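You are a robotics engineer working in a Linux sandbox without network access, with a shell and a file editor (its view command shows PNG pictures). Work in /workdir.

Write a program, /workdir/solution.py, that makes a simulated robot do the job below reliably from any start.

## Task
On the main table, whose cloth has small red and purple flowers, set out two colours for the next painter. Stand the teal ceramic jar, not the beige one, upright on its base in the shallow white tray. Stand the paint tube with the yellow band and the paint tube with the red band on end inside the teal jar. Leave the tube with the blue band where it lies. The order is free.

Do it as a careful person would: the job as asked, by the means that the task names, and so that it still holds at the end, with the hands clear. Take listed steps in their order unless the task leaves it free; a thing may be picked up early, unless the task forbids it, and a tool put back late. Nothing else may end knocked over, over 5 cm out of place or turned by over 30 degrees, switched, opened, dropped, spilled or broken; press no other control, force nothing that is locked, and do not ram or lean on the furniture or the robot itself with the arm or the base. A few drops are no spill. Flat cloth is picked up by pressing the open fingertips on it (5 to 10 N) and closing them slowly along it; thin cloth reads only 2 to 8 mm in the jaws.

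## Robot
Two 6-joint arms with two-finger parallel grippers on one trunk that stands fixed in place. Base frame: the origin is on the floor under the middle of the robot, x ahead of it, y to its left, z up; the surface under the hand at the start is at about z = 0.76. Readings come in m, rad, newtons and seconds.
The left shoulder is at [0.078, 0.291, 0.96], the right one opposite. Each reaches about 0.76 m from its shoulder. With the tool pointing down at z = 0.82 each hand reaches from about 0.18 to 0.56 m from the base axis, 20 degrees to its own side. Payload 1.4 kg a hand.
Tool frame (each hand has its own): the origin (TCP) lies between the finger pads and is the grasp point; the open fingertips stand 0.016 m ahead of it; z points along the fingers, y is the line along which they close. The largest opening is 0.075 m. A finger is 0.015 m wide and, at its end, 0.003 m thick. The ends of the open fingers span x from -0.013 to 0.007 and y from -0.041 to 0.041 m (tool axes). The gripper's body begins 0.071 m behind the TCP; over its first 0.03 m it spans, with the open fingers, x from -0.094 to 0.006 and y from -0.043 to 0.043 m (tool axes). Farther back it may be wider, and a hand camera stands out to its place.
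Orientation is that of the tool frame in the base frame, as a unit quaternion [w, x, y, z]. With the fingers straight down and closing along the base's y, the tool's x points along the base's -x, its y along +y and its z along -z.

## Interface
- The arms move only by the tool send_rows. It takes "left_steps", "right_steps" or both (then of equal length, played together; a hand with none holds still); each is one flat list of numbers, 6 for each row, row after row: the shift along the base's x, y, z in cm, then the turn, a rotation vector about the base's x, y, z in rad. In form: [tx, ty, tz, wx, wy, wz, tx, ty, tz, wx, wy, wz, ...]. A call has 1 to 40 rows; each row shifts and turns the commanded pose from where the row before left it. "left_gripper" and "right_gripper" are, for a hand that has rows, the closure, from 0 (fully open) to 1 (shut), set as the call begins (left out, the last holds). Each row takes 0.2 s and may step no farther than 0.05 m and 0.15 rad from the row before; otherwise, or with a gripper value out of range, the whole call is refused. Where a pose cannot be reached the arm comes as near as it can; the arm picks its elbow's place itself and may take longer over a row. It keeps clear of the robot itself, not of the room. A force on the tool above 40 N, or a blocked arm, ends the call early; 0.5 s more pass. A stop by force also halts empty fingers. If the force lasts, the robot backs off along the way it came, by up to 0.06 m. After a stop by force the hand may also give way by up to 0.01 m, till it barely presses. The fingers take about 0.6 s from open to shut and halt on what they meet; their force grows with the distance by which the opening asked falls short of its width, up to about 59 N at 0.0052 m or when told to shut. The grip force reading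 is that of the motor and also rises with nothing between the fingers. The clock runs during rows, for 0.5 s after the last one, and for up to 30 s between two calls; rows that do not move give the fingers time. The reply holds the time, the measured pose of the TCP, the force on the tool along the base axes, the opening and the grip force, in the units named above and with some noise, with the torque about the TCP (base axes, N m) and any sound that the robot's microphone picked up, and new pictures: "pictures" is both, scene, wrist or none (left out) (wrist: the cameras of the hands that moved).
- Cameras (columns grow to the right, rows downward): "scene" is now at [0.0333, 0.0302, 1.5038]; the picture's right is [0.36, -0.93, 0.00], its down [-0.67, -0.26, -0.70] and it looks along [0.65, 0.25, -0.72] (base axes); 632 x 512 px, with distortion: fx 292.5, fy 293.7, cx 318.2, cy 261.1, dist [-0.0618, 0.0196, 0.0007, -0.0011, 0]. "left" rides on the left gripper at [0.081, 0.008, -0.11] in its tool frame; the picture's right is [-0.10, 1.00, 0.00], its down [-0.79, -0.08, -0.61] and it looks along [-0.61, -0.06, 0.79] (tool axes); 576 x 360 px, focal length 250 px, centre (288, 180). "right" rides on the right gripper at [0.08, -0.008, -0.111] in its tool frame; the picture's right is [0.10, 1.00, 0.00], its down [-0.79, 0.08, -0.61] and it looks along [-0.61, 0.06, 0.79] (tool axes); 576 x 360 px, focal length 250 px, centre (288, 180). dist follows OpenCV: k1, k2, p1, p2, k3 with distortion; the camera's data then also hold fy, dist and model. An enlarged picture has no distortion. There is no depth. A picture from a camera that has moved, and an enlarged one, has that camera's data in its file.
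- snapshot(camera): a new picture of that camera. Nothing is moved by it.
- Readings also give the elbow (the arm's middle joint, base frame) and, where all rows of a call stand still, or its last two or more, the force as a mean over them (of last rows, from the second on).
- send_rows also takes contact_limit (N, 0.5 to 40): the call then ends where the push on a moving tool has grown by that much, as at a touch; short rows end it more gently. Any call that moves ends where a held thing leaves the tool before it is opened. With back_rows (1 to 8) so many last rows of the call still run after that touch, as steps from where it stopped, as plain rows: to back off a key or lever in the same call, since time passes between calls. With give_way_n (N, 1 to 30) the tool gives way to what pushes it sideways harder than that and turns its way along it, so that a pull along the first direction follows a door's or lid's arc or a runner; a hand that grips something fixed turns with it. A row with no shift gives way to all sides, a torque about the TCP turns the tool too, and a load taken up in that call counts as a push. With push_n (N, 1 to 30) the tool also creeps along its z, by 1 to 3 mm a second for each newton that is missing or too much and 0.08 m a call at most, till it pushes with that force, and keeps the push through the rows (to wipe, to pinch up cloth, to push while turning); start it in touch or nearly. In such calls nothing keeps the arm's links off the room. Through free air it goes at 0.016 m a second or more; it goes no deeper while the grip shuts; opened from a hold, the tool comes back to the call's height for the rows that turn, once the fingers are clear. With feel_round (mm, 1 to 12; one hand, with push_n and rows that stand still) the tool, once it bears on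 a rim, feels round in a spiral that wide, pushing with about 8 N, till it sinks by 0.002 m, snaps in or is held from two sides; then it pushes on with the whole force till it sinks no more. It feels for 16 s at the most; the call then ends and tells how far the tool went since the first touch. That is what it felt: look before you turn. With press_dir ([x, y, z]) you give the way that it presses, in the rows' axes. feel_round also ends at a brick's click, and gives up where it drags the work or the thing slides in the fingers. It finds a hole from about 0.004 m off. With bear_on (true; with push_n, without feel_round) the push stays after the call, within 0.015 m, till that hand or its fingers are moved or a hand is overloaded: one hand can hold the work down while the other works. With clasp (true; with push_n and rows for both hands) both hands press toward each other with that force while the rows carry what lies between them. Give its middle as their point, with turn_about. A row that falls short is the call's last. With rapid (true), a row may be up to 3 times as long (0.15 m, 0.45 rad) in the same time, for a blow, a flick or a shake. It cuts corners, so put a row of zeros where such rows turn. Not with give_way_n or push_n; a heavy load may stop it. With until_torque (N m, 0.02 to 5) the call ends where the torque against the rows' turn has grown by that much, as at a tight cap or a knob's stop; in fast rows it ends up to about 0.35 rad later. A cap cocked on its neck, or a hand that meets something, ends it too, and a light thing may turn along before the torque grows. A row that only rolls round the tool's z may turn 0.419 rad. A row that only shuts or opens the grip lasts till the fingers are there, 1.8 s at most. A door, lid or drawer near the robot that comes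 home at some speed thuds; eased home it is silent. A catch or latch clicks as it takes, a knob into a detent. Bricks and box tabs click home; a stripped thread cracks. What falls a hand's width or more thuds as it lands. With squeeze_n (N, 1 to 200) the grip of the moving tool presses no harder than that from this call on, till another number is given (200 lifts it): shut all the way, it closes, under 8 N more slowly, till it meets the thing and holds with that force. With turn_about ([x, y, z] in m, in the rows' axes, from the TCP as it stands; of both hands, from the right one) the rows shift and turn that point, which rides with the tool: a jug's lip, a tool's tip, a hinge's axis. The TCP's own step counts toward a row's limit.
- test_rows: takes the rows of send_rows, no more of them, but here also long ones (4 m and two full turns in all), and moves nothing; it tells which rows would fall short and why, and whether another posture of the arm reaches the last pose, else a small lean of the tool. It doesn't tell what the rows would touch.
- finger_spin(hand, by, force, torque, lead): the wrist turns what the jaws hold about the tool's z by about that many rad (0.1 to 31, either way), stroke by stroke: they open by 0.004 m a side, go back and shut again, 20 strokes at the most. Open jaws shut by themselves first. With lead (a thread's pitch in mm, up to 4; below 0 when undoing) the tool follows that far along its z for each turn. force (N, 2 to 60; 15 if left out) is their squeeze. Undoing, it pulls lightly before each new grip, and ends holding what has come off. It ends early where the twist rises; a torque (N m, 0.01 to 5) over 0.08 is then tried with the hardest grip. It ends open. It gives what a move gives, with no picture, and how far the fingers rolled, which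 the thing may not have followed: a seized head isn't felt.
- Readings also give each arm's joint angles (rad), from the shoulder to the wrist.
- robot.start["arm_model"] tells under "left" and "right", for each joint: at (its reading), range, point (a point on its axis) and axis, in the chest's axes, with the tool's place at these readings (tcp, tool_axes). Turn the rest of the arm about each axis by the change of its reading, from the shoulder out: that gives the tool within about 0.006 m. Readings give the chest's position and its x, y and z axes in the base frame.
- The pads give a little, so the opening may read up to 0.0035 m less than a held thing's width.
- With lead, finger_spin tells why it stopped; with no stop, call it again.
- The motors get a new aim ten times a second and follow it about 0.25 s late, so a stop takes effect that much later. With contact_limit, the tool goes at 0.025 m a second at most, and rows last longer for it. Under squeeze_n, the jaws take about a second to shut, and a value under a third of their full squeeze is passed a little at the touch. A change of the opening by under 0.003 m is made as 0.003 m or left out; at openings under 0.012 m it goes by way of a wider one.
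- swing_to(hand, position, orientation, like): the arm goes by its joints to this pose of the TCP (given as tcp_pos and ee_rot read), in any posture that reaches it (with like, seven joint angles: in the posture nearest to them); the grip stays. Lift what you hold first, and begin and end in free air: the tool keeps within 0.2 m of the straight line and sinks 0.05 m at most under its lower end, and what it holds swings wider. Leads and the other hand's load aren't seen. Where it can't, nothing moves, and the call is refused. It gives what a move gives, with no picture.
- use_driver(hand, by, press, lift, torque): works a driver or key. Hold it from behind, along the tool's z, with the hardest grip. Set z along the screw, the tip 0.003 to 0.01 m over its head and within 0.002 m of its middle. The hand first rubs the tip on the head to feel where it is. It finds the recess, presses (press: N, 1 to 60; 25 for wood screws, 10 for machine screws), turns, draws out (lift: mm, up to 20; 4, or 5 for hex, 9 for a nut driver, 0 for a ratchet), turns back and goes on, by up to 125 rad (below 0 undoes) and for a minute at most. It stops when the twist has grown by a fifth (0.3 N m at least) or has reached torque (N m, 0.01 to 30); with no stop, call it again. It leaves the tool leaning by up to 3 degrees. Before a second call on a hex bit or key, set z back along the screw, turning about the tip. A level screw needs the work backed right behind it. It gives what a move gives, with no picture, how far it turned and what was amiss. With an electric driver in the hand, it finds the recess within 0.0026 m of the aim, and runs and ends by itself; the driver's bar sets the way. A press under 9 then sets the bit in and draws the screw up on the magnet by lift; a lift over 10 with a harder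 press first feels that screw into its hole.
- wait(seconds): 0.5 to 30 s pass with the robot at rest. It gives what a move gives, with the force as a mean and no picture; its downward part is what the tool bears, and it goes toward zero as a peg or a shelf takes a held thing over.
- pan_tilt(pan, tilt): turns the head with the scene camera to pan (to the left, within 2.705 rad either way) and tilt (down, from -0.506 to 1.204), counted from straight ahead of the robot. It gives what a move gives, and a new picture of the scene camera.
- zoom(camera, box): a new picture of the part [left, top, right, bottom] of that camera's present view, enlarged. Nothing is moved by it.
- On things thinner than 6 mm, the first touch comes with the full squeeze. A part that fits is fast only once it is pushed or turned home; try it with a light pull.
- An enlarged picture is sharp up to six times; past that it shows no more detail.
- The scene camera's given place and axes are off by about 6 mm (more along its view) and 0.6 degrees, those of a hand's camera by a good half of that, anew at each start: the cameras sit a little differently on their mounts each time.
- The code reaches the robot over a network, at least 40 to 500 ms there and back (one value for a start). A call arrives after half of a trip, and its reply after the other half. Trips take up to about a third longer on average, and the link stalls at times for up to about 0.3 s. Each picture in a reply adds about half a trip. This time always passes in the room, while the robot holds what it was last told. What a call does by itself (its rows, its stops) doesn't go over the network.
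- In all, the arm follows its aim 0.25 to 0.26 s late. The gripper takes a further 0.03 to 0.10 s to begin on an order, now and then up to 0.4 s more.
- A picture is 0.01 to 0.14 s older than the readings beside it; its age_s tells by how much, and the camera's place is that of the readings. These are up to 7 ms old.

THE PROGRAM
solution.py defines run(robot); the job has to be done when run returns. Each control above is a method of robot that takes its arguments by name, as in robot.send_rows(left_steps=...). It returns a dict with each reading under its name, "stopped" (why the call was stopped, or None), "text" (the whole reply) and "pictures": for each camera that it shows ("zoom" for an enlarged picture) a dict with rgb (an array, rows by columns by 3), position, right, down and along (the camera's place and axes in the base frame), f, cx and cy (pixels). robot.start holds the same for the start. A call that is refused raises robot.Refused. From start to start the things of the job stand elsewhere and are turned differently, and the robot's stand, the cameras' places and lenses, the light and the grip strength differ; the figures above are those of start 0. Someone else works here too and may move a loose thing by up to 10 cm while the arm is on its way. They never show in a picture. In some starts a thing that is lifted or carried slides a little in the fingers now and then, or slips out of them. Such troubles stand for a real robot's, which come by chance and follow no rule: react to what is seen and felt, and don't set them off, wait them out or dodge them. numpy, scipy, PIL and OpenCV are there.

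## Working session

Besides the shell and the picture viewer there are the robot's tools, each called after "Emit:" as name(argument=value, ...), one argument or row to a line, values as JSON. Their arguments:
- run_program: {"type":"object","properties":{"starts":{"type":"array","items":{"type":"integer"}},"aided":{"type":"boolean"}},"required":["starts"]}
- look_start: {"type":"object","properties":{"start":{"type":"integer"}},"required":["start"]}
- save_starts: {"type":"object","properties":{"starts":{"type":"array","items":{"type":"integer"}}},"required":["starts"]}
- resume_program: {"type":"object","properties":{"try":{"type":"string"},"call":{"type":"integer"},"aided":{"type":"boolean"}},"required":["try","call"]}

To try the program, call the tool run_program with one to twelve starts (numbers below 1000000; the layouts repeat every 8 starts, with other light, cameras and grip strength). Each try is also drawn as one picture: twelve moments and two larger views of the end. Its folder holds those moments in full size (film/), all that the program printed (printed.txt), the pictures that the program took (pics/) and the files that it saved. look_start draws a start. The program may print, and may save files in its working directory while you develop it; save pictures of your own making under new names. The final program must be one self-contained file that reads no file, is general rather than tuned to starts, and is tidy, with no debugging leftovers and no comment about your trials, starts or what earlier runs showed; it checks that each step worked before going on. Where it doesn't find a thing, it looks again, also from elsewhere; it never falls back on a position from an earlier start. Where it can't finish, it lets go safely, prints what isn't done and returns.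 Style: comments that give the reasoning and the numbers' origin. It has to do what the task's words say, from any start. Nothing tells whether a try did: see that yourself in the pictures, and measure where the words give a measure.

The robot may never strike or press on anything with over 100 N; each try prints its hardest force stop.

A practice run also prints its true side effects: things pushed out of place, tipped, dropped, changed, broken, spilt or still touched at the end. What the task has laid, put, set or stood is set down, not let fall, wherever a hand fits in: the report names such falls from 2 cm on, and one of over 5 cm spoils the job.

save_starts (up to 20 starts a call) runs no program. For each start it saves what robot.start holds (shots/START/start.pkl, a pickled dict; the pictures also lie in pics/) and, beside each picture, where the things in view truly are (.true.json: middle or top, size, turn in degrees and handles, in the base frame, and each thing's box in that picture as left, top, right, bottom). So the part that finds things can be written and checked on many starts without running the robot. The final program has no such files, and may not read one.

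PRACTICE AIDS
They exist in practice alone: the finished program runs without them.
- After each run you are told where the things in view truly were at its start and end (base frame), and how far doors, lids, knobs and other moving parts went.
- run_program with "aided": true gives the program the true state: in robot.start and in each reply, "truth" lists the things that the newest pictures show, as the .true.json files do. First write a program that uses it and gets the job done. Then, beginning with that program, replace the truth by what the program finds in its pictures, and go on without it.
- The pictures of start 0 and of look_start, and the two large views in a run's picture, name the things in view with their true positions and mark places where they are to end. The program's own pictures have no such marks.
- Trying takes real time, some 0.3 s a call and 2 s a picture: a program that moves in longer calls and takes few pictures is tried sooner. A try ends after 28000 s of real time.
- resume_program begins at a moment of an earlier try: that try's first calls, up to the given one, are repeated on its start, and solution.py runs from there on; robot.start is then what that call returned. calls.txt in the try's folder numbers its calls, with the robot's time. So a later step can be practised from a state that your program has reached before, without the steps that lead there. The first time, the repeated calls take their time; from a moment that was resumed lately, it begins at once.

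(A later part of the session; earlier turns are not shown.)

```bash
cd /workdir && cat src/c_things.py
```

```text
# ---------------------------------------------------------------- the things

def along_outline(corners, count):
    """Points spread evenly along a closed outline."""
    closed = np.vstack([corners, corners[:1]])
    run = np.r_[0, np.cumsum(norm(np.diff(closed, axis=0), axis=1))]
    at = np.linspace(0, run[-1], count, endpoint=False)
    return np.stack([np.interp(at, run, c) for c in closed.T], 1)


def silhouette(points, pixels, count):
    hull = cv2.convexHull(pixels.astype(np.float32), returnPoints=False).ravel()
    return along_outline(points[hull], count)


class Thing:
    """A rigid shape with a pose, which is fitted to the colour edges in pictures."""

    SEARCH = 0.008    # how far off a first guess of the pose may be
    pose = None
    quality = 0.0     # the share of the outline in view at which an edge was found

    def outlines(self, view):
        """Yields (cue, closed outline in the thing's frame, which of its points to use)."""
        raise NotImplementedError

    def level(self, pose):
        """The like pose in which it rests on the cloth."""
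        return Pose([*pose.p[:2], TABLE], turn(UP * bearing(pose.R[:, 0])))

    def edges(self, view, reach):
        """Looks across the outline, up to reach metres each way, for the cue's edge."""
        reach = int(np.clip(reach / view.pixel_size(self.pose.p), 2, 60))
        steps = np.arange(-reach - 4, reach + 5)
        for cue, points, use in self.outlines(view):
            pixels = view.project(self.pose(points))
            ahead = np.roll(pixels, -1, 0) - np.roll(pixels, 1, 0)
            outward = np.c_[ahead[:, 1], -ahead[:, 0]] / (norm(ahead, axis=1)[:, None] + 1e-9)
            outward *= np.sign(cv2.contourArea(pixels.astype(np.float32), oriented=True))
            lines = pixels[:, None] + steps[:, None] * outward[:, None]
            use = use & view.shows(pixels, 5)
            profile = view.sample(cue, lines)
            # The fall of the cue over four pixels; of two edges the nearer is preferred.
            fall = profile[:, :-4] - profile[:, 4:] + profile[:, 1:-3] - profile[:, 3:-1]
            fall *= view.shows(lines[:, 4:]) * (1 - 0.4 * (steps[2:-2] / (reach + 2)) ** 2)
            row, k = np.arange(len(fall)), fall[:, 1:-1].argmax(1) + 1
            offset = steps[k + 2] + vertex(fall[row, k - 1], fall[row, k], fall[row, k + 1])
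            found = pixels + offset[:, None] * outward
            # An edge against something black may be a finger in front: it counts less.
            weight = np.where(view.sample("black", found + 4 * outward) > 0.35, 0.35, 1.0)
            hit = use & (fall[row, k] > 0.2)
            yield points[hit], found[hit], outward[hit], weight[hit], use.sum()

    def fit(self, views, slack, search=0.008):
        """Fits the pose to edges that lie up to `search` metres from where it has them.

        slack: how far it may be expected to shift and turn, along and about the base axes.
        """
        start, slack = self.pose, np.array(slack, float) + 1e-9
        x = np.zeros(6)

        def gaps(pose):
            return np.concatenate([((view.project(pose(points)) - found) * outward).sum(1)
                                   * view.pixel_size(start.p)
                                   for view, points, found, outward, _, _ in edges])

        def misfit(x):
            # Cauchy's loss, so that false and hidden edges have little say.
            gap = gaps(start.plus(x * slack)) / (0.25 * reach)
            return np.r_[weight * np.sign(gap) * np.sqrt(np.log1p(gap ** 2)), 0.5 * x]

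        self.quality = 0.0
        for reach in np.geomspace(search, 0.0015, 5):
            edges = [(view,) + e for view in views for e in self.edges(view, reach)]
            if sum(len(e[1]) for e in edges) < 12:
                self.pose = start
                return 0.0
            weight = np.concatenate([e[4] for e in edges])
            x = least_squares(misfit, x, method="lm", max_nfev=100).x
            self.pose = start.plus(x * slack)
        self.quality = (np.abs(gaps(self.pose)) < 0.0012).sum() / sum(e[5] for e in edges)
        return self.quality


ON_TABLE = (0.03, 0.03, 0, 0, 0, 0.5)      # slack of a thing that rests on a level top


class Jar(Thing):
    """The teal jar; origin under the middle of its base, z along its axis.

    The sizes are measured in enlarged pictures.
    """

    HEIGHT, TOP, FOOT, WALL, FLOOR = 0.131, 0.043, 0.0355, 0.003, 0.004
    WEIGHT = 4.0      # N, by how far it makes the arm sag
    SEARCH = 0.02
    name = "teal jar"

    def corners(self):
        return np.vstack([ring(self.FOOT, 0.001), ring(self.TOP, self.HEIGHT)])

    def outlines(self, view):
        corners = self.corners()
        yield "glaze", silhouette(corners, view.project(self.pose(corners)), 120), np.ones(120, bool)
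        # Seen from above, the near rim parts the dark inside from the paler outside.
        eye, rim = self.pose.inv()(view.pose.p), ring(self.TOP - 0.0015, self.HEIGHT, 60)
        if eye[2] - self.HEIGHT > 0.3 * norm(eye[:2]):
            yield "glaze", rim, rim[:, :2] @ unit(eye[:2]) > 0.4 * self.TOP

    def radius(self, height):
        return np.interp(height, (0, self.HEIGHT), (self.FOOT, self.TOP))

    def surface(self):
        return np.vstack([ring(self.radius(z), z) for z in np.linspace(0, self.HEIGHT, 24)])

    def middle(self):
        return self.pose(UP * self.HEIGHT / 2)

    def guesses(self, view):
        for pixel, area in view.blobs("teal", 0.45):
            spot = view.at_height(pixel, TABLE + self.HEIGHT / 2)
            if 0.3 < area * view.pixel_size(spot) ** 2 / (2 * self.TOP * self.HEIGHT) < 2:
                yield Pose(spot - UP * self.HEIGHT / 2)


class Tube(Thing):
    """A paint tube; origin in the middle of its crimped end, x to the cap, y along the crimp.

    The sizes are measured in enlarged pictures. The body is round at the shoulder and
    flattens evenly into the crimp.
    """

    LENGTH, SHOULDER, BAND, CAP = 0.104, 0.084, (0.043, 0.0663), (0.0895, 0.102)
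    RADIUS, CAP_RADIUS, CRIMP = 0.011, 0.007, (0.017, 0.001)
    REST, SLOPE = 0.005, deg(4)      # lying, it rests on its shoulder and its crimp

    def __init__(self, colour):
        self.colour, self.name = colour, colour + " tube"

    def section(self, s, angles=np.linspace(0, 2 * np.pi, 48, endpoint=False)):
        wide, thick = (np.interp(s, (0.004, self.SHOULDER), (c, self.RADIUS)) for c in self.CRIMP)
        return np.c_[np.full(len(angles), s), wide * np.cos(angles), thick * np.sin(angles)]

    def cap(self):
        return np.vstack([ring(self.CAP_RADIUS, s, 16)[:, [2, 0, 1]] for s in self.CAP])

    def corners(self):
        return np.vstack([self.section(0), self.section(self.SHOULDER), self.cap()])

    def surface(self):
        return np.vstack([self.section(s)[::3] for s in np.linspace(0, self.SHOULDER, 18)]
                         + [self.cap()])

    def middle(self):
        return self.pose([np.mean(self.BAND), 0, 0])

    def outlines(self, view):
        near, far = (self.section(s) for s in self.BAND)
        normal = np.cross(np.roll(near + far, -1, 0) - np.roll(near + far, 1, 0), far - near)
        facing = ((self.pose.inv()(view.pose.p) - near) * normal).sum(1) > 0
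        if 8 < facing.sum() < len(facing):
            first = np.flatnonzero(facing & ~np.roll(facing, 1))[0]
            arc = (first + np.arange(facing.sum())) % len(facing)
            yield (self.colour, along_outline(np.vstack([near[arc], far[arc[::-1]]]), 60),
                   np.ones(60, bool))
        # The cap has a clear edge only where it stands out past the body.
        cap = silhouette(self.cap(), view.project(self.pose(self.cap())), 36)
        body = view.project(self.pose(self.corners()[:96])).astype(np.float32)
        body = cv2.convexHull(body)
        yield "black", cap, np.array([cv2.pointPolygonTest(body, tuple(p), True) < -2
                                      for p in view.project(self.pose(cap))])

    def lying(self, spot, yaw):
        """The pose of a tube that lies with its band at spot, the cap towards yaw."""
        R = turn(UP * yaw) @ turn([0, -self.SLOPE, 0])
        return Pose([*(spot - R[:, 0] * np.mean(self.BAND))[:2], TABLE + self.REST], R)

    def level(self, pose):
        return self.lying(pose([np.mean(self.BAND), 0, 0]), bearing(pose.R[:, 0]))

    def guesses(self, view):
        # Points on the upper side: the band, the white label on both sides of it, the cap.
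        top = np.linspace(0.25, 0.75, 5) * np.pi
        band = np.vstack([self.section(s, top) for s in (0.047, 0.055, 0.062)])
        label = np.vstack([self.section(s, top) for s in (0.012, 0.03, 0.072, 0.078)])
        cap = np.c_[np.linspace(0.093, 0.101, 5), np.zeros(5), np.zeros(5)]
        # Glare splits the band at a high level, flowers join it at a low one: try both.
        for pixel, area in [b for level in (0.28, 0.48) for b in view.blobs(self.colour, level)]:
            spot = view.at_height(pixel, TABLE + 0.013)
            if 0.25 < area * view.pixel_size(spot) ** 2 / 0.025 ** 2 < 1.5:
                poses = [self.lying(spot, yaw) for yaw in deg(np.arange(0, 360, 5))]
                black, white, colour = (
                    view.sample(cue, view.project([p(points) for p in poses])).clip(0, most).mean(1)
                    for cue, points, most in (("black", cap, 0.6), ("white", label, 0.9),
                                              (self.colour, band, 0.5)))
                best = np.argmax(black + white + colour)
                if black[best] > 0.3 and white[best] > 0.55 and colour[best] > 0.3:
                    yield poses[best]


class Tray(Thing):
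    """The white tray; origin under its middle, x along its length.

    White on white, it is known by its rim: a thin bright line above shaded walls.
    The sizes are those of that line, measured in enlarged pictures.
    """

    HALF, HEIGHT, FLOOR = np.array([0.0981, 0.0681]), 0.025, 0.003
    INSIDE = np.array([0.09, 0.06])      # half the floor's length and width
    name = "white tray"

    def corners(self):
        x, y = self.HALF + 0.002
        return np.array(list(itertools.product((-x, x), (-y, y), (0, self.HEIGHT))))

    def surface(self):
        rim = along_outline(self.corners()[[1, 3, 7, 5]], 140)
        return np.vstack([rim - UP * drop for drop in (0, 0.008, 0.016)])

    def middle(self):
        return self.pose(UP * self.HEIGHT / 2)

    def rim(self, count):
        """Points on the straight parts of the rim, and the outward direction at each."""
        points, outward = [], []
        for axis, sign in itertools.product((0, 1), (-1, 1)):
            side = np.full((count, 3), self.HEIGHT)
            side[:, axis] = sign * self.HALF[axis]
            side[:, 1 - axis] = np.linspace(-1, 1, count) * (self.HALF[1 - axis] - 0.015)
            points.append(side)
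            outward.append(np.tile(sign * np.eye(3)[axis], (count, 1)))
        return np.vstack(points), np.vstack(outward)

    def edges(self, view, reach):
        points, outward = self.rim(25)
        step = 0.0005
        offsets = np.arange(-round(reach / step) - 7, round(reach / step) + 8) * step
        lines = view.project(self.pose(points[:, None] + offsets[:, None] * outward[:, None]))
        profile = view.sample("white", lines)
        ridge = profile[:, 6:-6] - np.maximum(profile[:, :-12], profile[:, 12:])
        row, k = np.arange(len(ridge)), ridge[:, 1:-1].argmax(1) + 1
        found = lines[row, k + 6]
        across = view.project(self.pose(points + 0.001 * np.cross(UP, outward)))
        across -= view.project(self.pose(points))
        normal = np.c_[across[:, 1], -across[:, 0]] / (norm(across, axis=1)[:, None] + 1e-9)
        use = view.shows(found, 5)
        hit = use & (ridge[row, k] > 0.03)
        yield points[hit], found[hit], normal[hit], np.ones(hit.sum()), use.sum()

    def seen_scale(self, view):
        """The tray's size as view shows it, over its true size; None if a side is hidden."""
        points, found = next(self.edges(view, 0.005))[:2]
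        found = self.pose.inv()(view.at_height(found, TABLE + self.HEIGHT))
        sides = [sign * found[points[:, axis] == sign * self.HALF[axis], axis]
                 for axis, sign in itertools.product((0, 1), (-1, 1))]
        if min(map(len, sides)) < 8:
            return None
        return sum(map(np.median, sides)) / (2 * self.HALF.sum())

    def guesses(self, view):
        """The best places for a rectangle of thin bright lines with a plain inside."""
        grey = Cloth.from_above(view, view.cue("white"), TABLE + self.HEIGHT)
        ridge = cv2.morphologyEx(grey, cv2.MORPH_TOPHAT, np.ones((7, 7), np.uint8))
        ink = cv2.morphologyEx(grey, cv2.MORPH_BLACKHAT, np.ones((15, 15), np.uint8))
        ridge, ink = (cv2.resize(np.minimum(a / 0.12, 1), None, fx=0.25, fy=0.25,
                                 interpolation=cv2.INTER_AREA) for a in (ridge, ink))
        points = self.rim(60)[0]
        inside = np.array(list(itertools.product(*(np.arange(0.025 - h, h - 0.025, 0.003)
                                                   for h in self.HALF), [0])))
        found = []
        for yaw in deg(np.arange(0, 180, 3)):
            score = 0
            for image, where, sign in ((ridge, points, 1), (ink, inside, -1)):
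                kernel = np.zeros((65, 65), np.float32)      # cells of 4 mm
                cells = np.rint(where @ turn(UP * yaw).T / 0.004).astype(int) + 32
                kernel[cells[:, 0], cells[:, 1]] = 1
                score = score + sign * cv2.filter2D(image, -1, kernel / kernel.sum())
            _, best, _, cell = cv2.minMaxLoc(score)
            spot = Cloth.CELLS @ [4 * cell[0] + 1.5, 4 * cell[1] + 1.5, 1]
            found.append((best, Pose([spot[0], spot[1], TABLE], turn(UP * yaw))))
        for _, pose in sorted(found, key=lambda f: -f[0])[:3]:
            yield pose
```

```bash
cd /workdir && cat src/d_arm.py
```

```text
# ---------------------------------------------------------------- the arms

OPEN = 0.075
TIP = np.array([0.001, 0, 0.016])         # middle of the fingers' ends, in the tool frame
TIP_CORNER = np.array([0.007, 0, 0.016])  # their corner on the camera's side


def finger_points(opening):
    """The fingers' edges in the tool frame, as enlarged side views show them.

    A finger is a wedge: straight on the camera's side, sloping at 45 degrees on the
    other, and a quarter of its length thick.
    """
    back = np.linspace(0, 0.075, 16)      # distance from the tip
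    points = [np.c_[0.007 - across * (0.012 + back),
                    sign * (opening / 2 + outer * (0.0025 + 0.25 * back)), TIP[2] - back]
              for across in np.linspace(0, 1, 5) for outer in (0, 1) for sign in (-1, 1)]
    return np.vstack(points)


def body_points():
    """The gripper's body, the wrist and the camera, in the tool frame."""
    boxes = (((-0.094, -0.043, -0.101), (0.006, 0.043, -0.071)),
             ((-0.125, -0.035, -0.2), (0.02, 0.035, -0.14)),
             ((0.0, -0.015, -0.125), (0.07, 0.015, -0.11)),
             ((0.066, -0.02, -0.125), (0.095, 0.02, -0.097)))
    return np.vstack([list(itertools.product(*np.linspace(a, b, 5).T)) for a, b in boxes])


BODY = body_points()


class Arm:
    """One arm: its kinematics, and what is known of how far its readings are off."""

    JOINTS = [0, 1, 3, 4, 5, 6]     # the third of the seven readings is a dummy
    ELBOW = 2
    STIFFNESS = np.array([80, 80, 80, 10, 10, 10])     # N m a radian, by the sag under a load

    def __init__(self, start, side):
        self.side, self.sign = side, 1 if side == "left" else -1
        model = start["arm_model"][side]
        chest = Pose(start["chest position"], np.transpose(start["chest axes"]))
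        self.zero = np.array(model["at"])[self.JOINTS]
        self.low, self.high = np.array(model["range"])[self.JOINTS].T
        # The forearm has a crook: the arm is straight where the elbow reads 0.24. Near
        # that, a millimetre of reach swings the joints about and the hand jumps.
        self.low[self.ELBOW] = 0.4
        self.axes = np.array([unit(chest.R @ model["axis"][j]) for j in self.JOINTS])
        self.points = chest(model["point"])[self.JOINTS]
        self.home = chest @ Pose(model["tcp"],
                                 Rotation.from_matrix(np.transpose(model["tool_axes"])).as_matrix())
        self.sightings = []          # (joint angles, true pose minus reading)
        self.read(start)
        self.command = self.reading
        self.mount = self.reading.inv() @ View(start["pictures"][side]).pose
        self.load = None             # the thing in the fingers ...
        self.hold = None             # ... and its pose in the tool frame

    def read(self, reply):
        w, x, y, z = reply[self.side + "_ee_rot"]
        self.reading = Pose(reply[self.side + "_tcp_pos"],
                            Rotation.from_quat([x, y, z, w]).as_matrix())
        self.q = np.array(reply[self.side + "_joint angles"])[self.JOINTS]
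        self.width = reply[self.side + "_width"]
        self.grip_force = reply[self.side + "_finger_force"]

    def forward(self, q):
        """The tool's pose at joint angles q, and its Jacobian."""
        link, axes, points = Pose(), [], []
        for axis, point, angle in zip(self.axes, self.points, q - self.zero):
            axes.append(link.R @ axis)
            points.append(link(point))
            R = turn(axis * angle)
            link = link @ Pose(point - R @ point, R)
        tool = link @ self.home
        return tool, np.c_[np.cross(axes, tool.p - np.array(points)), axes].T

    def inverse(self, pose, q=None):
        """The joint angles that come nearest to a pose, and how far short they fall."""
        if q is None:
            swing = (self.azimuth(pose.p) - self.azimuth(self.home.p)) * self.axes[0, 2]
            q = np.array([self.zero[0] + swing, 0.7, 1.4, 0.4, 1.57, 0.0])
        weight = np.array([1, 1, 1, 0.2, 0.2, 0.2])      # a radian counts as 0.2 m
        for _ in range(60):
            tool, J = self.forward(q)
            miss, J = pose.minus(tool) * weight, J * weight[:, None]
            if norm(miss) < 1e-4:
                break
            step = J.T @ np.linalg.solve(J @ J.T + (2e-5 + 0.02 * norm(miss)) * np.eye(6), miss)
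            q = np.clip(q + step * min(1, 0.5 / np.abs(step).max()),
                        self.low + 0.01, self.high - 0.01)
        return q, norm(miss)

    def azimuth(self, point):
        return bearing(point - self.points[0])

    def distance(self, point):
        return norm((point - self.points[0])[:2])

    def reaches(self, pose, bend=0.6):
        """Whether the true pose can be taken, with enough bend of the elbow to correct it."""
        q, short = self.inverse(self.as_read(pose))
        return (short < 5e-4 and q[self.ELBOW] > bend
                and min((q - self.low).min(), (self.high - q).min()) > 0.06)

    def error_causes(self, q):
        """What each cause of error does to the tool's pose at q, at its usual size."""
        tool, J = self.forward(q)
        zero, one = np.zeros((3, 3)), np.eye(3)
        return np.hstack([
            J * [0.008, 0.008, 0.008, 0.012, 0.012, 0.012],         # joints' zeros
            J * J[2] * 0.03,                                        # sag, with gravity's lever
            np.vstack([tool.R, zero]) * 0.004, np.vstack([zero, tool.R]) * 0.05,   # the hand's seat
            np.vstack([one, zero]) * 0.01,                          # the map's shift ...
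            np.r_[np.cross(UP, tool.p), UP][:, None] * 0.01])       # ... and turn

    def error(self, q):
        """True pose minus reading at q: a Gaussian process over all the sightings."""
        if not self.sightings:
            return np.zeros(6)
        angles = np.array([s[0] for s in self.sightings] + [q])
        causes = np.vstack([self.error_causes(a) for a in angles])
        # What the causes leave over: 1.5 mm and 0.3 degrees, alike within half a radian.
        rest = np.diag(np.repeat([0.0015, 0.005], 3) ** 2)
        alike = np.exp(-((angles[:, None] - angles) ** 2).sum(2) / 0.5)
        cover = causes @ causes.T + np.kron(alike, rest)
        # The joints' play has changed since the older sightings: the last one counts most.
        noise = np.kron(np.diag([0.5] * (len(self.sightings) - 1) + [0.01]), rest)
        seen = np.concatenate([s[1] for s in self.sightings])
        return cover[-6:, :-6] @ np.linalg.solve(cover[:-6, :-6] + noise, seen)

    def sighted(self, camera, reading, q):
        """Takes note of where the hand's camera truly was at a reading."""
        error = (camera @ self.mount.inv()).minus(reading)
        # Sightings from nearly the same posture are replaced; the newest ten suffice.
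        self.sightings = [s for s in self.sightings if norm(s[0] - q) > 0.15][-9:] + [(q, error)]

    def tool(self):
        """The tool's true pose."""
        return self.reading.plus(self.error(self.q))

    def as_read(self, pose):
        """What the readings will say when the tool truly has this pose."""
        return pose.plus(-self.error(self.inverse(pose)[0]))

    def opening(self, width):
        """The order that opens the fingers so far."""
        return {self.side + "_gripper": float(np.clip(1 - width / OPEN, 0, 1))}

    def aims(self):
        """The joint angles of the commanded pose."""
        return self.inverse(self.command, self.q)[0]

    def points_at_risk(self):
        """The hand and what it holds, in the tool frame."""
        load = [self.hold(self.load.surface()[::3])] if self.load else []
        return np.vstack([finger_points(self.width)[::2], BODY, *load])

    def take(self, thing):
        """Notes that the fingers hold a thing, which is where it was last seen."""
        self.load, self.hold = thing, self.tool().inv() @ thing.pose

    def fit_mount(self, views):
        """Shifts the camera's given mount so that the open fingertips lie where it sees them."""
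        # The fingers stand still in the pictures; only they are dark in all of them.
        grey = np.max([view.rgb.max(2) for view in views], 0)
        view, rays = copy.copy(views[0]), []
        view.pose = self.mount
        for sign in (-1, 1):
            x, y = view.project([0, sign * OPEN / 2, TIP[2]]).astype(int) - 30
            crop = cv2.resize(grey[y:y + 90, x:x + 60], None, fx=4, fy=4,
                              interpolation=cv2.INTER_CUBIC)
            dark, light = np.percentile(crop, (8, 80))
            _, labels, stats, _ = cv2.connectedComponentsWithStats(
                (crop < 0.6 * dark + 0.4 * light).astype(np.uint8))
            rows, columns = np.nonzero(labels == 1 + np.argmax(stats[1:, cv2.CC_STAT_AREA]))
            rays.append(view.rays([x + (columns[rows < rows.min() + 8].mean() - 1.5) / 4,
                                   y + (rows.min() - 2) / 4]))
        # The tips' middles are the opening and a finger's thickness apart: that gives the range.
        far = np.linalg.lstsq(np.c_[-rays[0], rays[1]], [0, OPEN + 0.004, 0], rcond=None)[0]
        seen = self.mount.p + (far[0] * rays[0] + far[1] * rays[1]) / 2
        # The camera sees the tips' corners; blur takes 1.5 mm off them.
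        shift = TIP_CORNER - [0.0005, 0, 0.0015] - seen
        print("  mount", self.side, np.round(shift * 1000, 1))
        if norm(shift) < 0.025:       # five times the usual error: beyond it, a false sighting
            self.mount = self.mount.moved(shift)


class Body:
    """The robot's controls, in true poses: moves, grips and located pictures."""

    def __init__(self, robot, things):
        self.robot, self.things = robot, things
        self.arms = [Arm(robot.start, side) for side in HANDS]
        self.overview = View(robot.start["pictures"]["scene"])
        self.scene_error = np.zeros(6)
        self.cloth = None

    def note(self, reply):
        for arm in self.arms:
            arm.read(reply)
        return reply

    def play(self, paths, **options):
        """Sends the arms' commands through lists of poses. Returns why it stopped, if it did."""
        length = max(map(len, paths.values()))
        rows = {arm: [] for arm in paths}
        for k in range(length):
            poses = {arm: path[min(k, len(path) - 1)] for arm, path in paths.items()}
            steps = {arm: pose.minus(arm.command) for arm, pose in poses.items()}
            # A row may step 0.05 m and 0.15 rad at the most.
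            parts = 1 + int(max(max(norm(s[:3]) / 0.048, norm(s[3:]) / 0.145)
                                for s in steps.values()))
            for arm in paths:
                rows[arm] += [steps[arm] * [100, 100, 100, 1, 1, 1] / parts] * parts
                arm.command = poses[arm]
        for first in range(0, len(rows[arm]), 40):
            steps = {arm.side + "_steps": np.ravel(rows[arm][first:first + 40]).tolist()
                     for arm in paths}
            reply = self.note(self.robot.send_rows(**steps, **options))
            if reply["stopped"] or "out of reach" in reply["text"]:
                for arm in paths:
                    arm.command = arm.reading
                print("  stopped", reply["stopped"] or "out of reach")
                return reply["stopped"] or "out of reach"
        return None

    def move(self, paths, **options):
        stopped = self.play(paths, **options)
        if stopped:
            raise Retry(f"a move ended early ({stopped})")

    def clearance(self, points, but=()):
        """The least distance from points to the things that lie or stand on the table."""
        but = [*but, *(arm.load for arm in self.arms)]
        others = [t.pose(t.surface()) for t in self.things if t.pose is not None and t not in but]
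        if not others:
            return 0.1
        return min(cKDTree(np.vstack(others)).query(points, distance_upper_bound=0.1)[0].min(), 0.1)

    def route(self, arm, goal, step):
        """Rows that turn the joints evenly, in an arc as high as the things ask for.

        A straight line, instead, may run a joint into its end.
        """
        start, end = arm.aims(), arm.inverse(arm.as_read(goal))[0]
        midway, hand = (start + end) / 2, arm.points_at_risk()

        def poses(shares):
            return [arm.forward(start + (end - start) * k + 4 * k * (1 - k) * bulge)[0]
                    for k in shares]

        for lift in (0, 0.04, 0.08, 0.14):
            bulge = arm.inverse(arm.forward(midway)[0].moved(UP * lift), midway)[0] - midway
            fine = poses(np.linspace(0, 1, 21))
            swept = [pose.plus(arm.error(midway))(hand) for pose in fine[::2]]
            gaps = [min(self.clearance(points), points[:, 2].min() - TABLE) for points in swept]
            # The hand trails its command by a centimetre or two.
            if min(gaps) > min(0.035, 0.9 * gaps[0], 0.9 * gaps[-1]):
                break
        print("  route", arm.side, lift, np.round([gaps[0], min(gaps), gaps[-1]], 3))
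        rate = np.array([b.minus(a) for a, b in zip(fine, fine[1:])]) * 20
        # A row of `step` metres may turn by 3.5 times as many radians. The cosine starts and
        # ends the move gently, and needs pi / 2 times the rows.
        rows = max(norm(rate[:, :3], axis=1).max(), norm(rate[:, 3:], axis=1).max() / 3.5) / step
        return poses((1 - np.cos(np.linspace(0, np.pi, int(rows * np.pi / 2) + 3)[1:])) / 2)

    def travel(self, goals, **options):
        """A long move through the air, of one arm or both; slower with a load."""
        self.move({arm: self.route(arm, goal, 0.025 if arm.load else 0.038)
                   for arm, goal in goals.items()}, **options)

    def line(self, arm, goal, step=0.012):
        """A straight move. The joints' aims keep their lead, which carries the load."""
        lead = arm.aims() - arm.q
        change = arm.as_read(goal).minus(arm.reading)
        rows = int(max(norm(change[:3]), norm(change[3:]) / 4) / step) + 1
        path, start, q = [], arm.forward(arm.q)[0], arm.q
        for k in range(1, rows + 1):
            q = arm.inverse(start.plus(change * k / rows), q)[0]
            path.append(arm.forward(np.clip(q + lead, arm.low, arm.high))[0])
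        self.move({arm: path})

    def settle(self, arm, goal, within=0.002, step=0.012, tries=5):
        """A straight move, repeated till the joints' friction leaves it close enough."""
        for attempt in range(tries):
            miss = goal.minus(arm.tool())
            if norm(miss[:3]) < within and norm(miss[3:]) < deg(2.5):
                break
            # Later corrections are damped: a sticking joint breaks loose with a jump.
            self.line(arm, arm.tool().plus(miss * (0.7 if attempt else 1)), step)
        return norm(goal.p - arm.tool().p)

    def rise(self, arm, height, step=0.012):
        """Lifts till the hand has truly risen: friction swallows up to 3 cm of a move."""
        goal = arm.tool().moved(UP * (height + 0.006))
        for _ in range(8):       # at full stretch the hand can rise only if it draws back, too
            if arm.inverse(arm.as_read(goal))[0][arm.ELBOW] < 0.8:
                goal = goal.moved(-0.005 * heading(arm.azimuth(goal.p)))
        for _ in range(5):
            if goal.p[2] - arm.tool().p[2] < 0.012:
                return
            self.line(arm, goal, step)
        raise Retry("the hand does not rise")

    def bear(self, arm, weight):
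        """Winds the soft joints up to carry a weight, or unwinds them, with the hand at rest."""
        aims, lead = arm.aims(), arm.forward(arm.q)[1][2] * weight / arm.STIFFNESS
        self.move({arm: [arm.forward(np.clip(aims + lead * k, arm.low, arm.high))[0]
                         for k in np.linspace(0.2, 1, 5)]})

    def grip(self, arm, opening, squeeze=200):
        """Sets the fingers' opening, standing still while they move (0.6 s, gently 1 s)."""
        self.play({arm: [arm.command] * (4 if squeeze == 200 else 6)}, squeeze_n=squeeze,
                  **arm.opening(opening))

    def turn_head(self, pan, tilt):
        reply = self.note(self.robot.pan_tilt(pan=pan, tilt=tilt))
        self.overview = self.scene_view(reply["pictures"]["scene"])

    def scene_view(self, picture):
        view = View(picture)
        view.pose = view.pose.plus(self.scene_error)
        return view

    def enlarge(self, camera, whole, point, half):
        """An enlarged picture of the part within half metres of a point."""
        width, height = whole.size
        x = np.clip(half / whole.pixel_size(point), width / 12, width / 2 - 1)
        y = x * height / width
        u, v = np.clip(whole.project(point), (x, y), (width - x, height - y))
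        box = [int(u - x), int(v - y), int(u + x), int(v + y)]
        return self.robot.zoom(camera=camera, box=box)["pictures"]["zoom"]

    def scene(self, point, half):
        return self.scene_view(self.enlarge("scene", self.overview, point, half))

    def hand_view(self, arm):
        """A picture from a hand's camera, located by the cloth where enough of it shows."""
        view = View(self.robot.snapshot(camera=arm.side)["pictures"][arm.side])
        view.pose = arm.tool() @ arm.mount
        view.matches = self.cloth.locate(view)
        if view.matches:
            arm.sighted(view.pose, arm.reading, arm.q)
        return view

    def hand_closeup(self, arm, whole, point, half):
        view = View(self.enlarge(arm.side, whole, point, half))
        view.pose = whole.pose
        return view
```

```bash
cd /workdir && sed -n 1,260p src/e_job.py
```

```text
# ---------------------------------------------------------------- the job

SQUEEZE = 10      # N on a tube: its foil gives from about 20 N on, and it weighs 0.6 N
LEAN = deg(4)     # of a tube as it is let go, so that it tips to a known side
GAP = 0.008       # under it then: any deeper, and the fingers would fill the jar's mouth
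STEPS = 16        # the job takes three steps; the others are for setbacks


class Job(Body):

    def __init__(self, robot):
        self.jar, self.tray = Jar(), Tray()
        self.tubes = [Tube("yellow"), Tube("red")]
        super().__init__(robot, [self.jar, self.tray, *self.tubes, Tube("blue")])
        self.inside = set()        # the tubes that stand in the jar

    # ------------------------------------------------------------ looking

    def park(self, *arms):
        """Beside the robot and high, the hands hide nothing of the table from the head."""
        goals = {arm: Pose([0.25, 0.47 * arm.sign, 1.0], tool_axes(0.7 * arm.sign, 0.25))
                 for arm in arms or self.arms}
        for arm, goal in goals.items():
            if norm(goal.p - arm.tool().p) > 0.05:
                self.travel({arm: goal})

    def table_views(self):
        """Four enlarged pictures, of about 1 mm a pixel, cover all that the arms reach."""
        return [self.scene(np.array([x, y, TABLE]), 0.31)
                for x, y in ((0.75, 0.17), (0.75, -0.25), (0.38, 0.17), (0.38, -0.22))]

    def in_tray(self, point, margin=0.0):
        """Whether a point lies over the tray's floor, by a margin."""
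        return self.tray.pose is not None and np.all(
            np.abs(self.tray.pose.inv()(point)[:2]) < Tray.INSIDE - margin)

    def resting(self, thing, pose):
        """The like pose in which the thing rests on the cloth, or on the tray's floor."""
        thing.pose = thing.level(pose)
        raised = thing is not self.tray and self.in_tray(thing.middle())
        return thing.pose.moved(UP * Tray.FLOOR * raised)

    def search(self, thing, views):
        """Finds a thing that rests on the table or in the tray; its pose is None if it is not."""
        last, found = thing.pose, [(0.0, None)]
        for view in views:
            if last is not None and view.shows(view.project(last.p), 40):
                thing.pose = self.resting(thing, last)
                found.append((thing.fit([view], ON_TABLE), thing.pose))
        if max(f[0] for f in found) < 0.6:
            for view in views:
                for guess in thing.guesses(view):
                    thing.pose = self.resting(thing, guess)
                    if view.shows(view.project(thing.middle())):
                        found.append((thing.fit([view], ON_TABLE, thing.SEARCH), thing.pose))
        thing.quality, thing.pose = max(found, key=lambda f: f[0])
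        if thing.quality < 0.42:
            thing.pose = None
        return thing.pose is not None

    def survey(self, views):
        """Finds all the things, and maps the cloth between them."""
        for thing in [self.tray, *(t for t in self.things if t is not self.tray)]:
            self.search(thing, views)
        self.cloth = Cloth(views)
        for thing in self.things:
            if thing.pose is not None:
                self.cloth.cut_out(views[0], thing.pose(thing.corners()))
        print("  survey", *[f"{t.name[:3]} {(1000*t.middle()).round()} {np.degrees(bearing(t.pose.R[:,0])):.0f} {t.quality:.2f};" for t in self.things if t.pose is not None])

    def calibrate(self):
        """Maps the cloth, and finds by it the errors of the cameras' mounts and of the arms."""
        self.park()
        self.turn_head(0.0, 0.9)
        views = self.table_views()
        self.survey(views)
        shots = []
        looks = {arm: [View(self.robot.start["pictures"][arm.side])] for arm in self.arms}
        for x, y, z, azimuth, tilt in ((0.36, 0.17, 0.97, -0.3, 0.0), (0.45, 0.13, 0.97, -0.2, 0.55)):
            self.travel({arm: Pose([x, y * arm.sign, z], tool_axes(azimuth * arm.sign, tilt))
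                         for arm in self.arms}, left_gripper=0.0, right_gripper=0.0)
            self.note(self.robot.wait(seconds=0.5))
            for arm in self.arms:
                view = self.hand_view(arm)
                looks[arm].append(view)
                if view.matches:
                    shots.append((arm, arm.reading, arm.q, view))
        for arm in self.arms:
            arm.fit_mount(looks[arm])
            arm.sightings = []

        # Seen from a head that leans other than it is said to, the map is skewed, and the
        # hands' pictures do not quite fit it. The lean that makes them fit is the true one.
        eye, starts = self.overview.pose.p, [shot[3].pose for shot in shots]

        def misfit(x):
            gaps = [x[:2] / 0.02]
            for (*_, view), start, step in zip(shots, starts, x[2:].reshape(-1, 6)):
                view.pose = start.plus(step)
                rays = (view.matches[0] - eye) @ turn([x[0], x[1], 0]).T
                points = eye + rays * (TABLE - eye[2]) / rays[:, 2:]
                gaps.append((view.project(points) - view.matches[1]).ravel())
            return np.concatenate(gaps)

        x = least_squares(misfit, np.zeros(2 + 6 * len(shots)), loss="cauchy", f_scale=0.5,
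                          x_scale=0.002).x
        misfit(x)
        self.correct_scene(views, [0, 0, 0, x[0], x[1], 0])
        # The head's height sets the map's scale; the tray's known size gives it.
        scale = 1.0
        if self.search(self.tray, views):
            best = min(views, key=lambda v: norm(v.project(self.tray.middle()) - np.divide(v.size, 2)))
            scale = np.clip(self.tray.seen_scale(best) or 1.0, 0.97, 1.03)
        below = np.array([eye[0], eye[1], TABLE])
        self.correct_scene(views, [*((eye - below) * (1 / scale - 1)), 0, 0, 0])
        for arm, reading, q, view in shots:
            arm.sighted(Pose(below + (view.pose.p - below) / scale, view.pose.R), reading, q)
        self.survey(views)
        print("  scene", np.degrees(x[:2]).round(2), round(scale, 4), len(shots))

    def correct_scene(self, views, step):
        self.scene_error += step
        for view in views + [self.overview]:
            view.pose = view.pose.plus(np.array(step))

    def look_from_hands(self, thing):
        """Looks for a thing that the head does not see, with the hands' cameras."""
        for arm in self.arms:
            for x, y, azimuth in ((0.36, 0.15, -0.3), (0.45, 0.38, -0.3), (0.5, 0.02, 0.1)):
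                self.travel({arm: Pose([x, y * arm.sign, 0.99], tool_axes(azimuth * arm.sign, 0.2))})
                if self.search(thing, [self.hand_view(arm)]):
                    self.park(arm)
                    return True
            self.park(arm)
        return False

    def nearest_arm(self, *things):
        return min(self.arms, key=lambda arm: max(arm.distance(t.pose.p) for t in things))

    def look_into_jar(self):
        """Returns the tubes whose bands show in the jar, and notes the room that they take."""
        jar, arm = self.jar, self.nearest_arm(self.jar)
        mouth = jar.pose(UP * Jar.HEIGHT)
        azimuth = arm.azimuth(mouth)
        # The camera looks past the fingers, so only a hand rolled aside lets it look down.
        R = tool_axes(azimuth, deg(30), deg(15) * arm.sign) @ turn(UP * deg(90) * arm.sign)
        eye = mouth + UP * 0.19 - 0.03 * heading(azimuth)
        self.travel({arm: Pose(eye - R @ arm.mount.p, R)}, **arm.opening(OPEN))
        view = self.hand_closeup(arm, self.hand_view(arm), mouth, 0.09)
        print("  peek", jar.fit([view], ON_TABLE))
        inside = np.zeros(view.size[::-1], np.uint8)
        rim = view.project(jar.pose(ring(Jar.TOP - 0.005, Jar.HEIGHT)))
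        cv2.fillConvexPoly(inside, rim.astype(np.int32), 1)
        seen = set()
        for tube in self.tubes:
            area = ((view.cue(tube.colour) > 0.2) & (inside > 0)).sum() * view.pixel_size(jar.middle()) ** 2
            print("  in jar", tube.colour, area * 1e6)
            if area > 15e-6:
                seen.add(tube)
        return seen

    # ------------------------------------------------------------ the jar

    def rim_grip(self, arm):
        """The pose that pinches the jar's wall at one side, and its depth under the rim.

        The jar is wider than the fingers open, so one finger goes into it. The farther off
        it stands, the flatter the hand has to lie. The fingers' straight edges then dip under
        the rim along a chord, which has to be short enough for the inner one to fit the curve.
        """
        mouth, offset = self.jar.pose(UP * Jar.HEIGHT), Jar.TOP - 0.004
        lean = aligning(UP, self.jar.pose.R[:, 2])
        azimuth = arm.azimuth(mouth) + arm.sign * np.arcsin(offset / arm.distance(mouth))
        ahead = heading(azimuth)
        for tilt in deg(np.arange(40, 76)):
            # Best centred on the wall's widest place; at full stretch the tips only just get there.
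            past, before = (np.interp(tilt, deg([40, 52, 62, 75]), ends) for ends in
                            ([0.011, 0.017, 0.017, 0.002], [0.014, 0.021, 0.021, 0.03]))
            depth = (past + before) / np.tan(tilt)
            corner = arm.sign * offset * np.cross(UP, ahead) + past * ahead - UP * depth
            R = lean @ tool_axes(azimuth, tilt)
            grip = Pose(mouth + lean @ corner - R @ TIP_CORNER, R)
            if arm.reaches(grip, 0.8 if tilt < deg(64) else 0.62):
                print("  tilt", np.degrees(tilt).round(), depth.round(4))
                return grip, depth
        return None, None

    def steer_by_jar(self, arm, doubt):
        """Takes the hand's true place from the jar: a flat hand's camera sees no cloth."""
        view, jar = self.hand_view(arm), self.jar
        known = jar.pose
        quality = jar.fit([view], (doubt, doubt, doubt / 2, 0, 0, 0), doubt)
        shift, jar.pose = known.p - jar.pose.p, known
        print("  jar seen", round(quality, 2), np.round(1000 * shift, 1), bool(view.matches), arm.q[2])
        if quality < 0.5 or norm(shift) > 0.03:
            raise Retry("the jar is not where it was")
        arm.sighted(view.pose.moved(shift), arm.reading, arm.q)

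    def pick_jar(self, arm):
        grip, depth = self.rim_grip(arm)
        if grip is None:
            raise Retry("the jar is out of reach")
        back = -heading(arm.azimuth(grip.p))
        self.travel({arm: grip.moved(UP * 0.06 + back * 0.1)}, **arm.opening(0.045))
        for above, within, doubt in ((0.028, 0.012, 0.02), (0.014, 0.005, 0.012)):
            self.steer_by_jar(arm, doubt)
            grip, depth = self.rim_grip(arm)
            if grip is None:
                raise Retry("the jar is out of reach")
            self.settle(arm, grip.moved(UP * (depth + above)), within)
        for _ in range(3):
            self.steer_by_jar(arm, 0.006)
            miss = grip.p - arm.tool().p
            print("  miss", (1000 * miss).round(1))
            if norm(miss) < 0.007 and miss[2] > -0.003:
                break
            self.settle(arm, grip, 0.003, step=0.006, tries=3)
        self.grip(arm, 0)
        print("  width", arm.width, arm.grip_force)
        if not 0.002 < arm.width < 0.02:
            raise Retry("the fingers missed the jar's wall")
        arm.take(self.jar)
        self.bear(arm, Jar.WEIGHT)

    def see_held_jar(self, arm):
        """The hand's camera tells how the jar hangs in the fingers, the head's where both are."""
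        jar, view = self.jar, self.hand_view(arm)
        jar.pose = before = arm.tool() @ arm.hold
        if jar.fit([view], (0.005, 0.005, 0.005, 0.1, 0.1, 0), 0.014) > 0.5:
            arm.take(jar)
        print("  held", round(jar.quality, 2), (1000 * jar.pose.minus(before)).round(), arm.width)
        jar.pose = before = arm.tool() @ arm.hold
        scene = self.scene(jar.pose.p, 0.19)
        if jar.fit([scene], (0.02, 0.02, 0.001, 0.03, 0.03, 0), 0.02) > 0.5:
            arm.sighted(jar.pose @ arm.hold.inv() @ arm.mount, arm.reading, arm.q)
        print("  head", round(jar.quality, 2), (1000 * jar.pose.minus(before)).round(), jar.pose.p, jar.pose.R[:, 2])
        return scene

    def jar_goal(self, arm, spot):
        """The tool's pose at which the held jar stands upright at a spot."""
        now = arm.tool() @ arm.hold
        swing = turn(UP * (arm.azimuth(spot) - arm.azimuth(now.p)))
        return Pose(spot, swing @ aligning(now.R[:, 2], UP) @ now.R) @ arm.hold.inv()

    def set_jar_down(self, arm, spot):
        goal = self.jar_goal(arm, spot)
        self.settle(arm, goal.moved(UP * 0.012), 0.005, step=0.008, tries=3)
        self.line(arm, goal, 0.004)
        # As the joints unwind the hand sinks, till the jar's whole weight is on its base.
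        self.bear(arm, -Jar.WEIGHT)
        print("  down", (1000 * arm.tool().minus(goal)).round())
        self.jar.pose, arm.load = arm.tool() @ arm.hold, None
        self.grip(arm, 0.03)
        self.rise(arm, 0.06)

    def move_jar(self):
        tray, arm = self.tray, self.nearest_arm(self.jar, self.tray)
        self.pick_jar(arm)
        # The base has to clear the tray's rim, though the arm droops by 2 cm on its way.
        height = Tray.HEIGHT + 0.03
```

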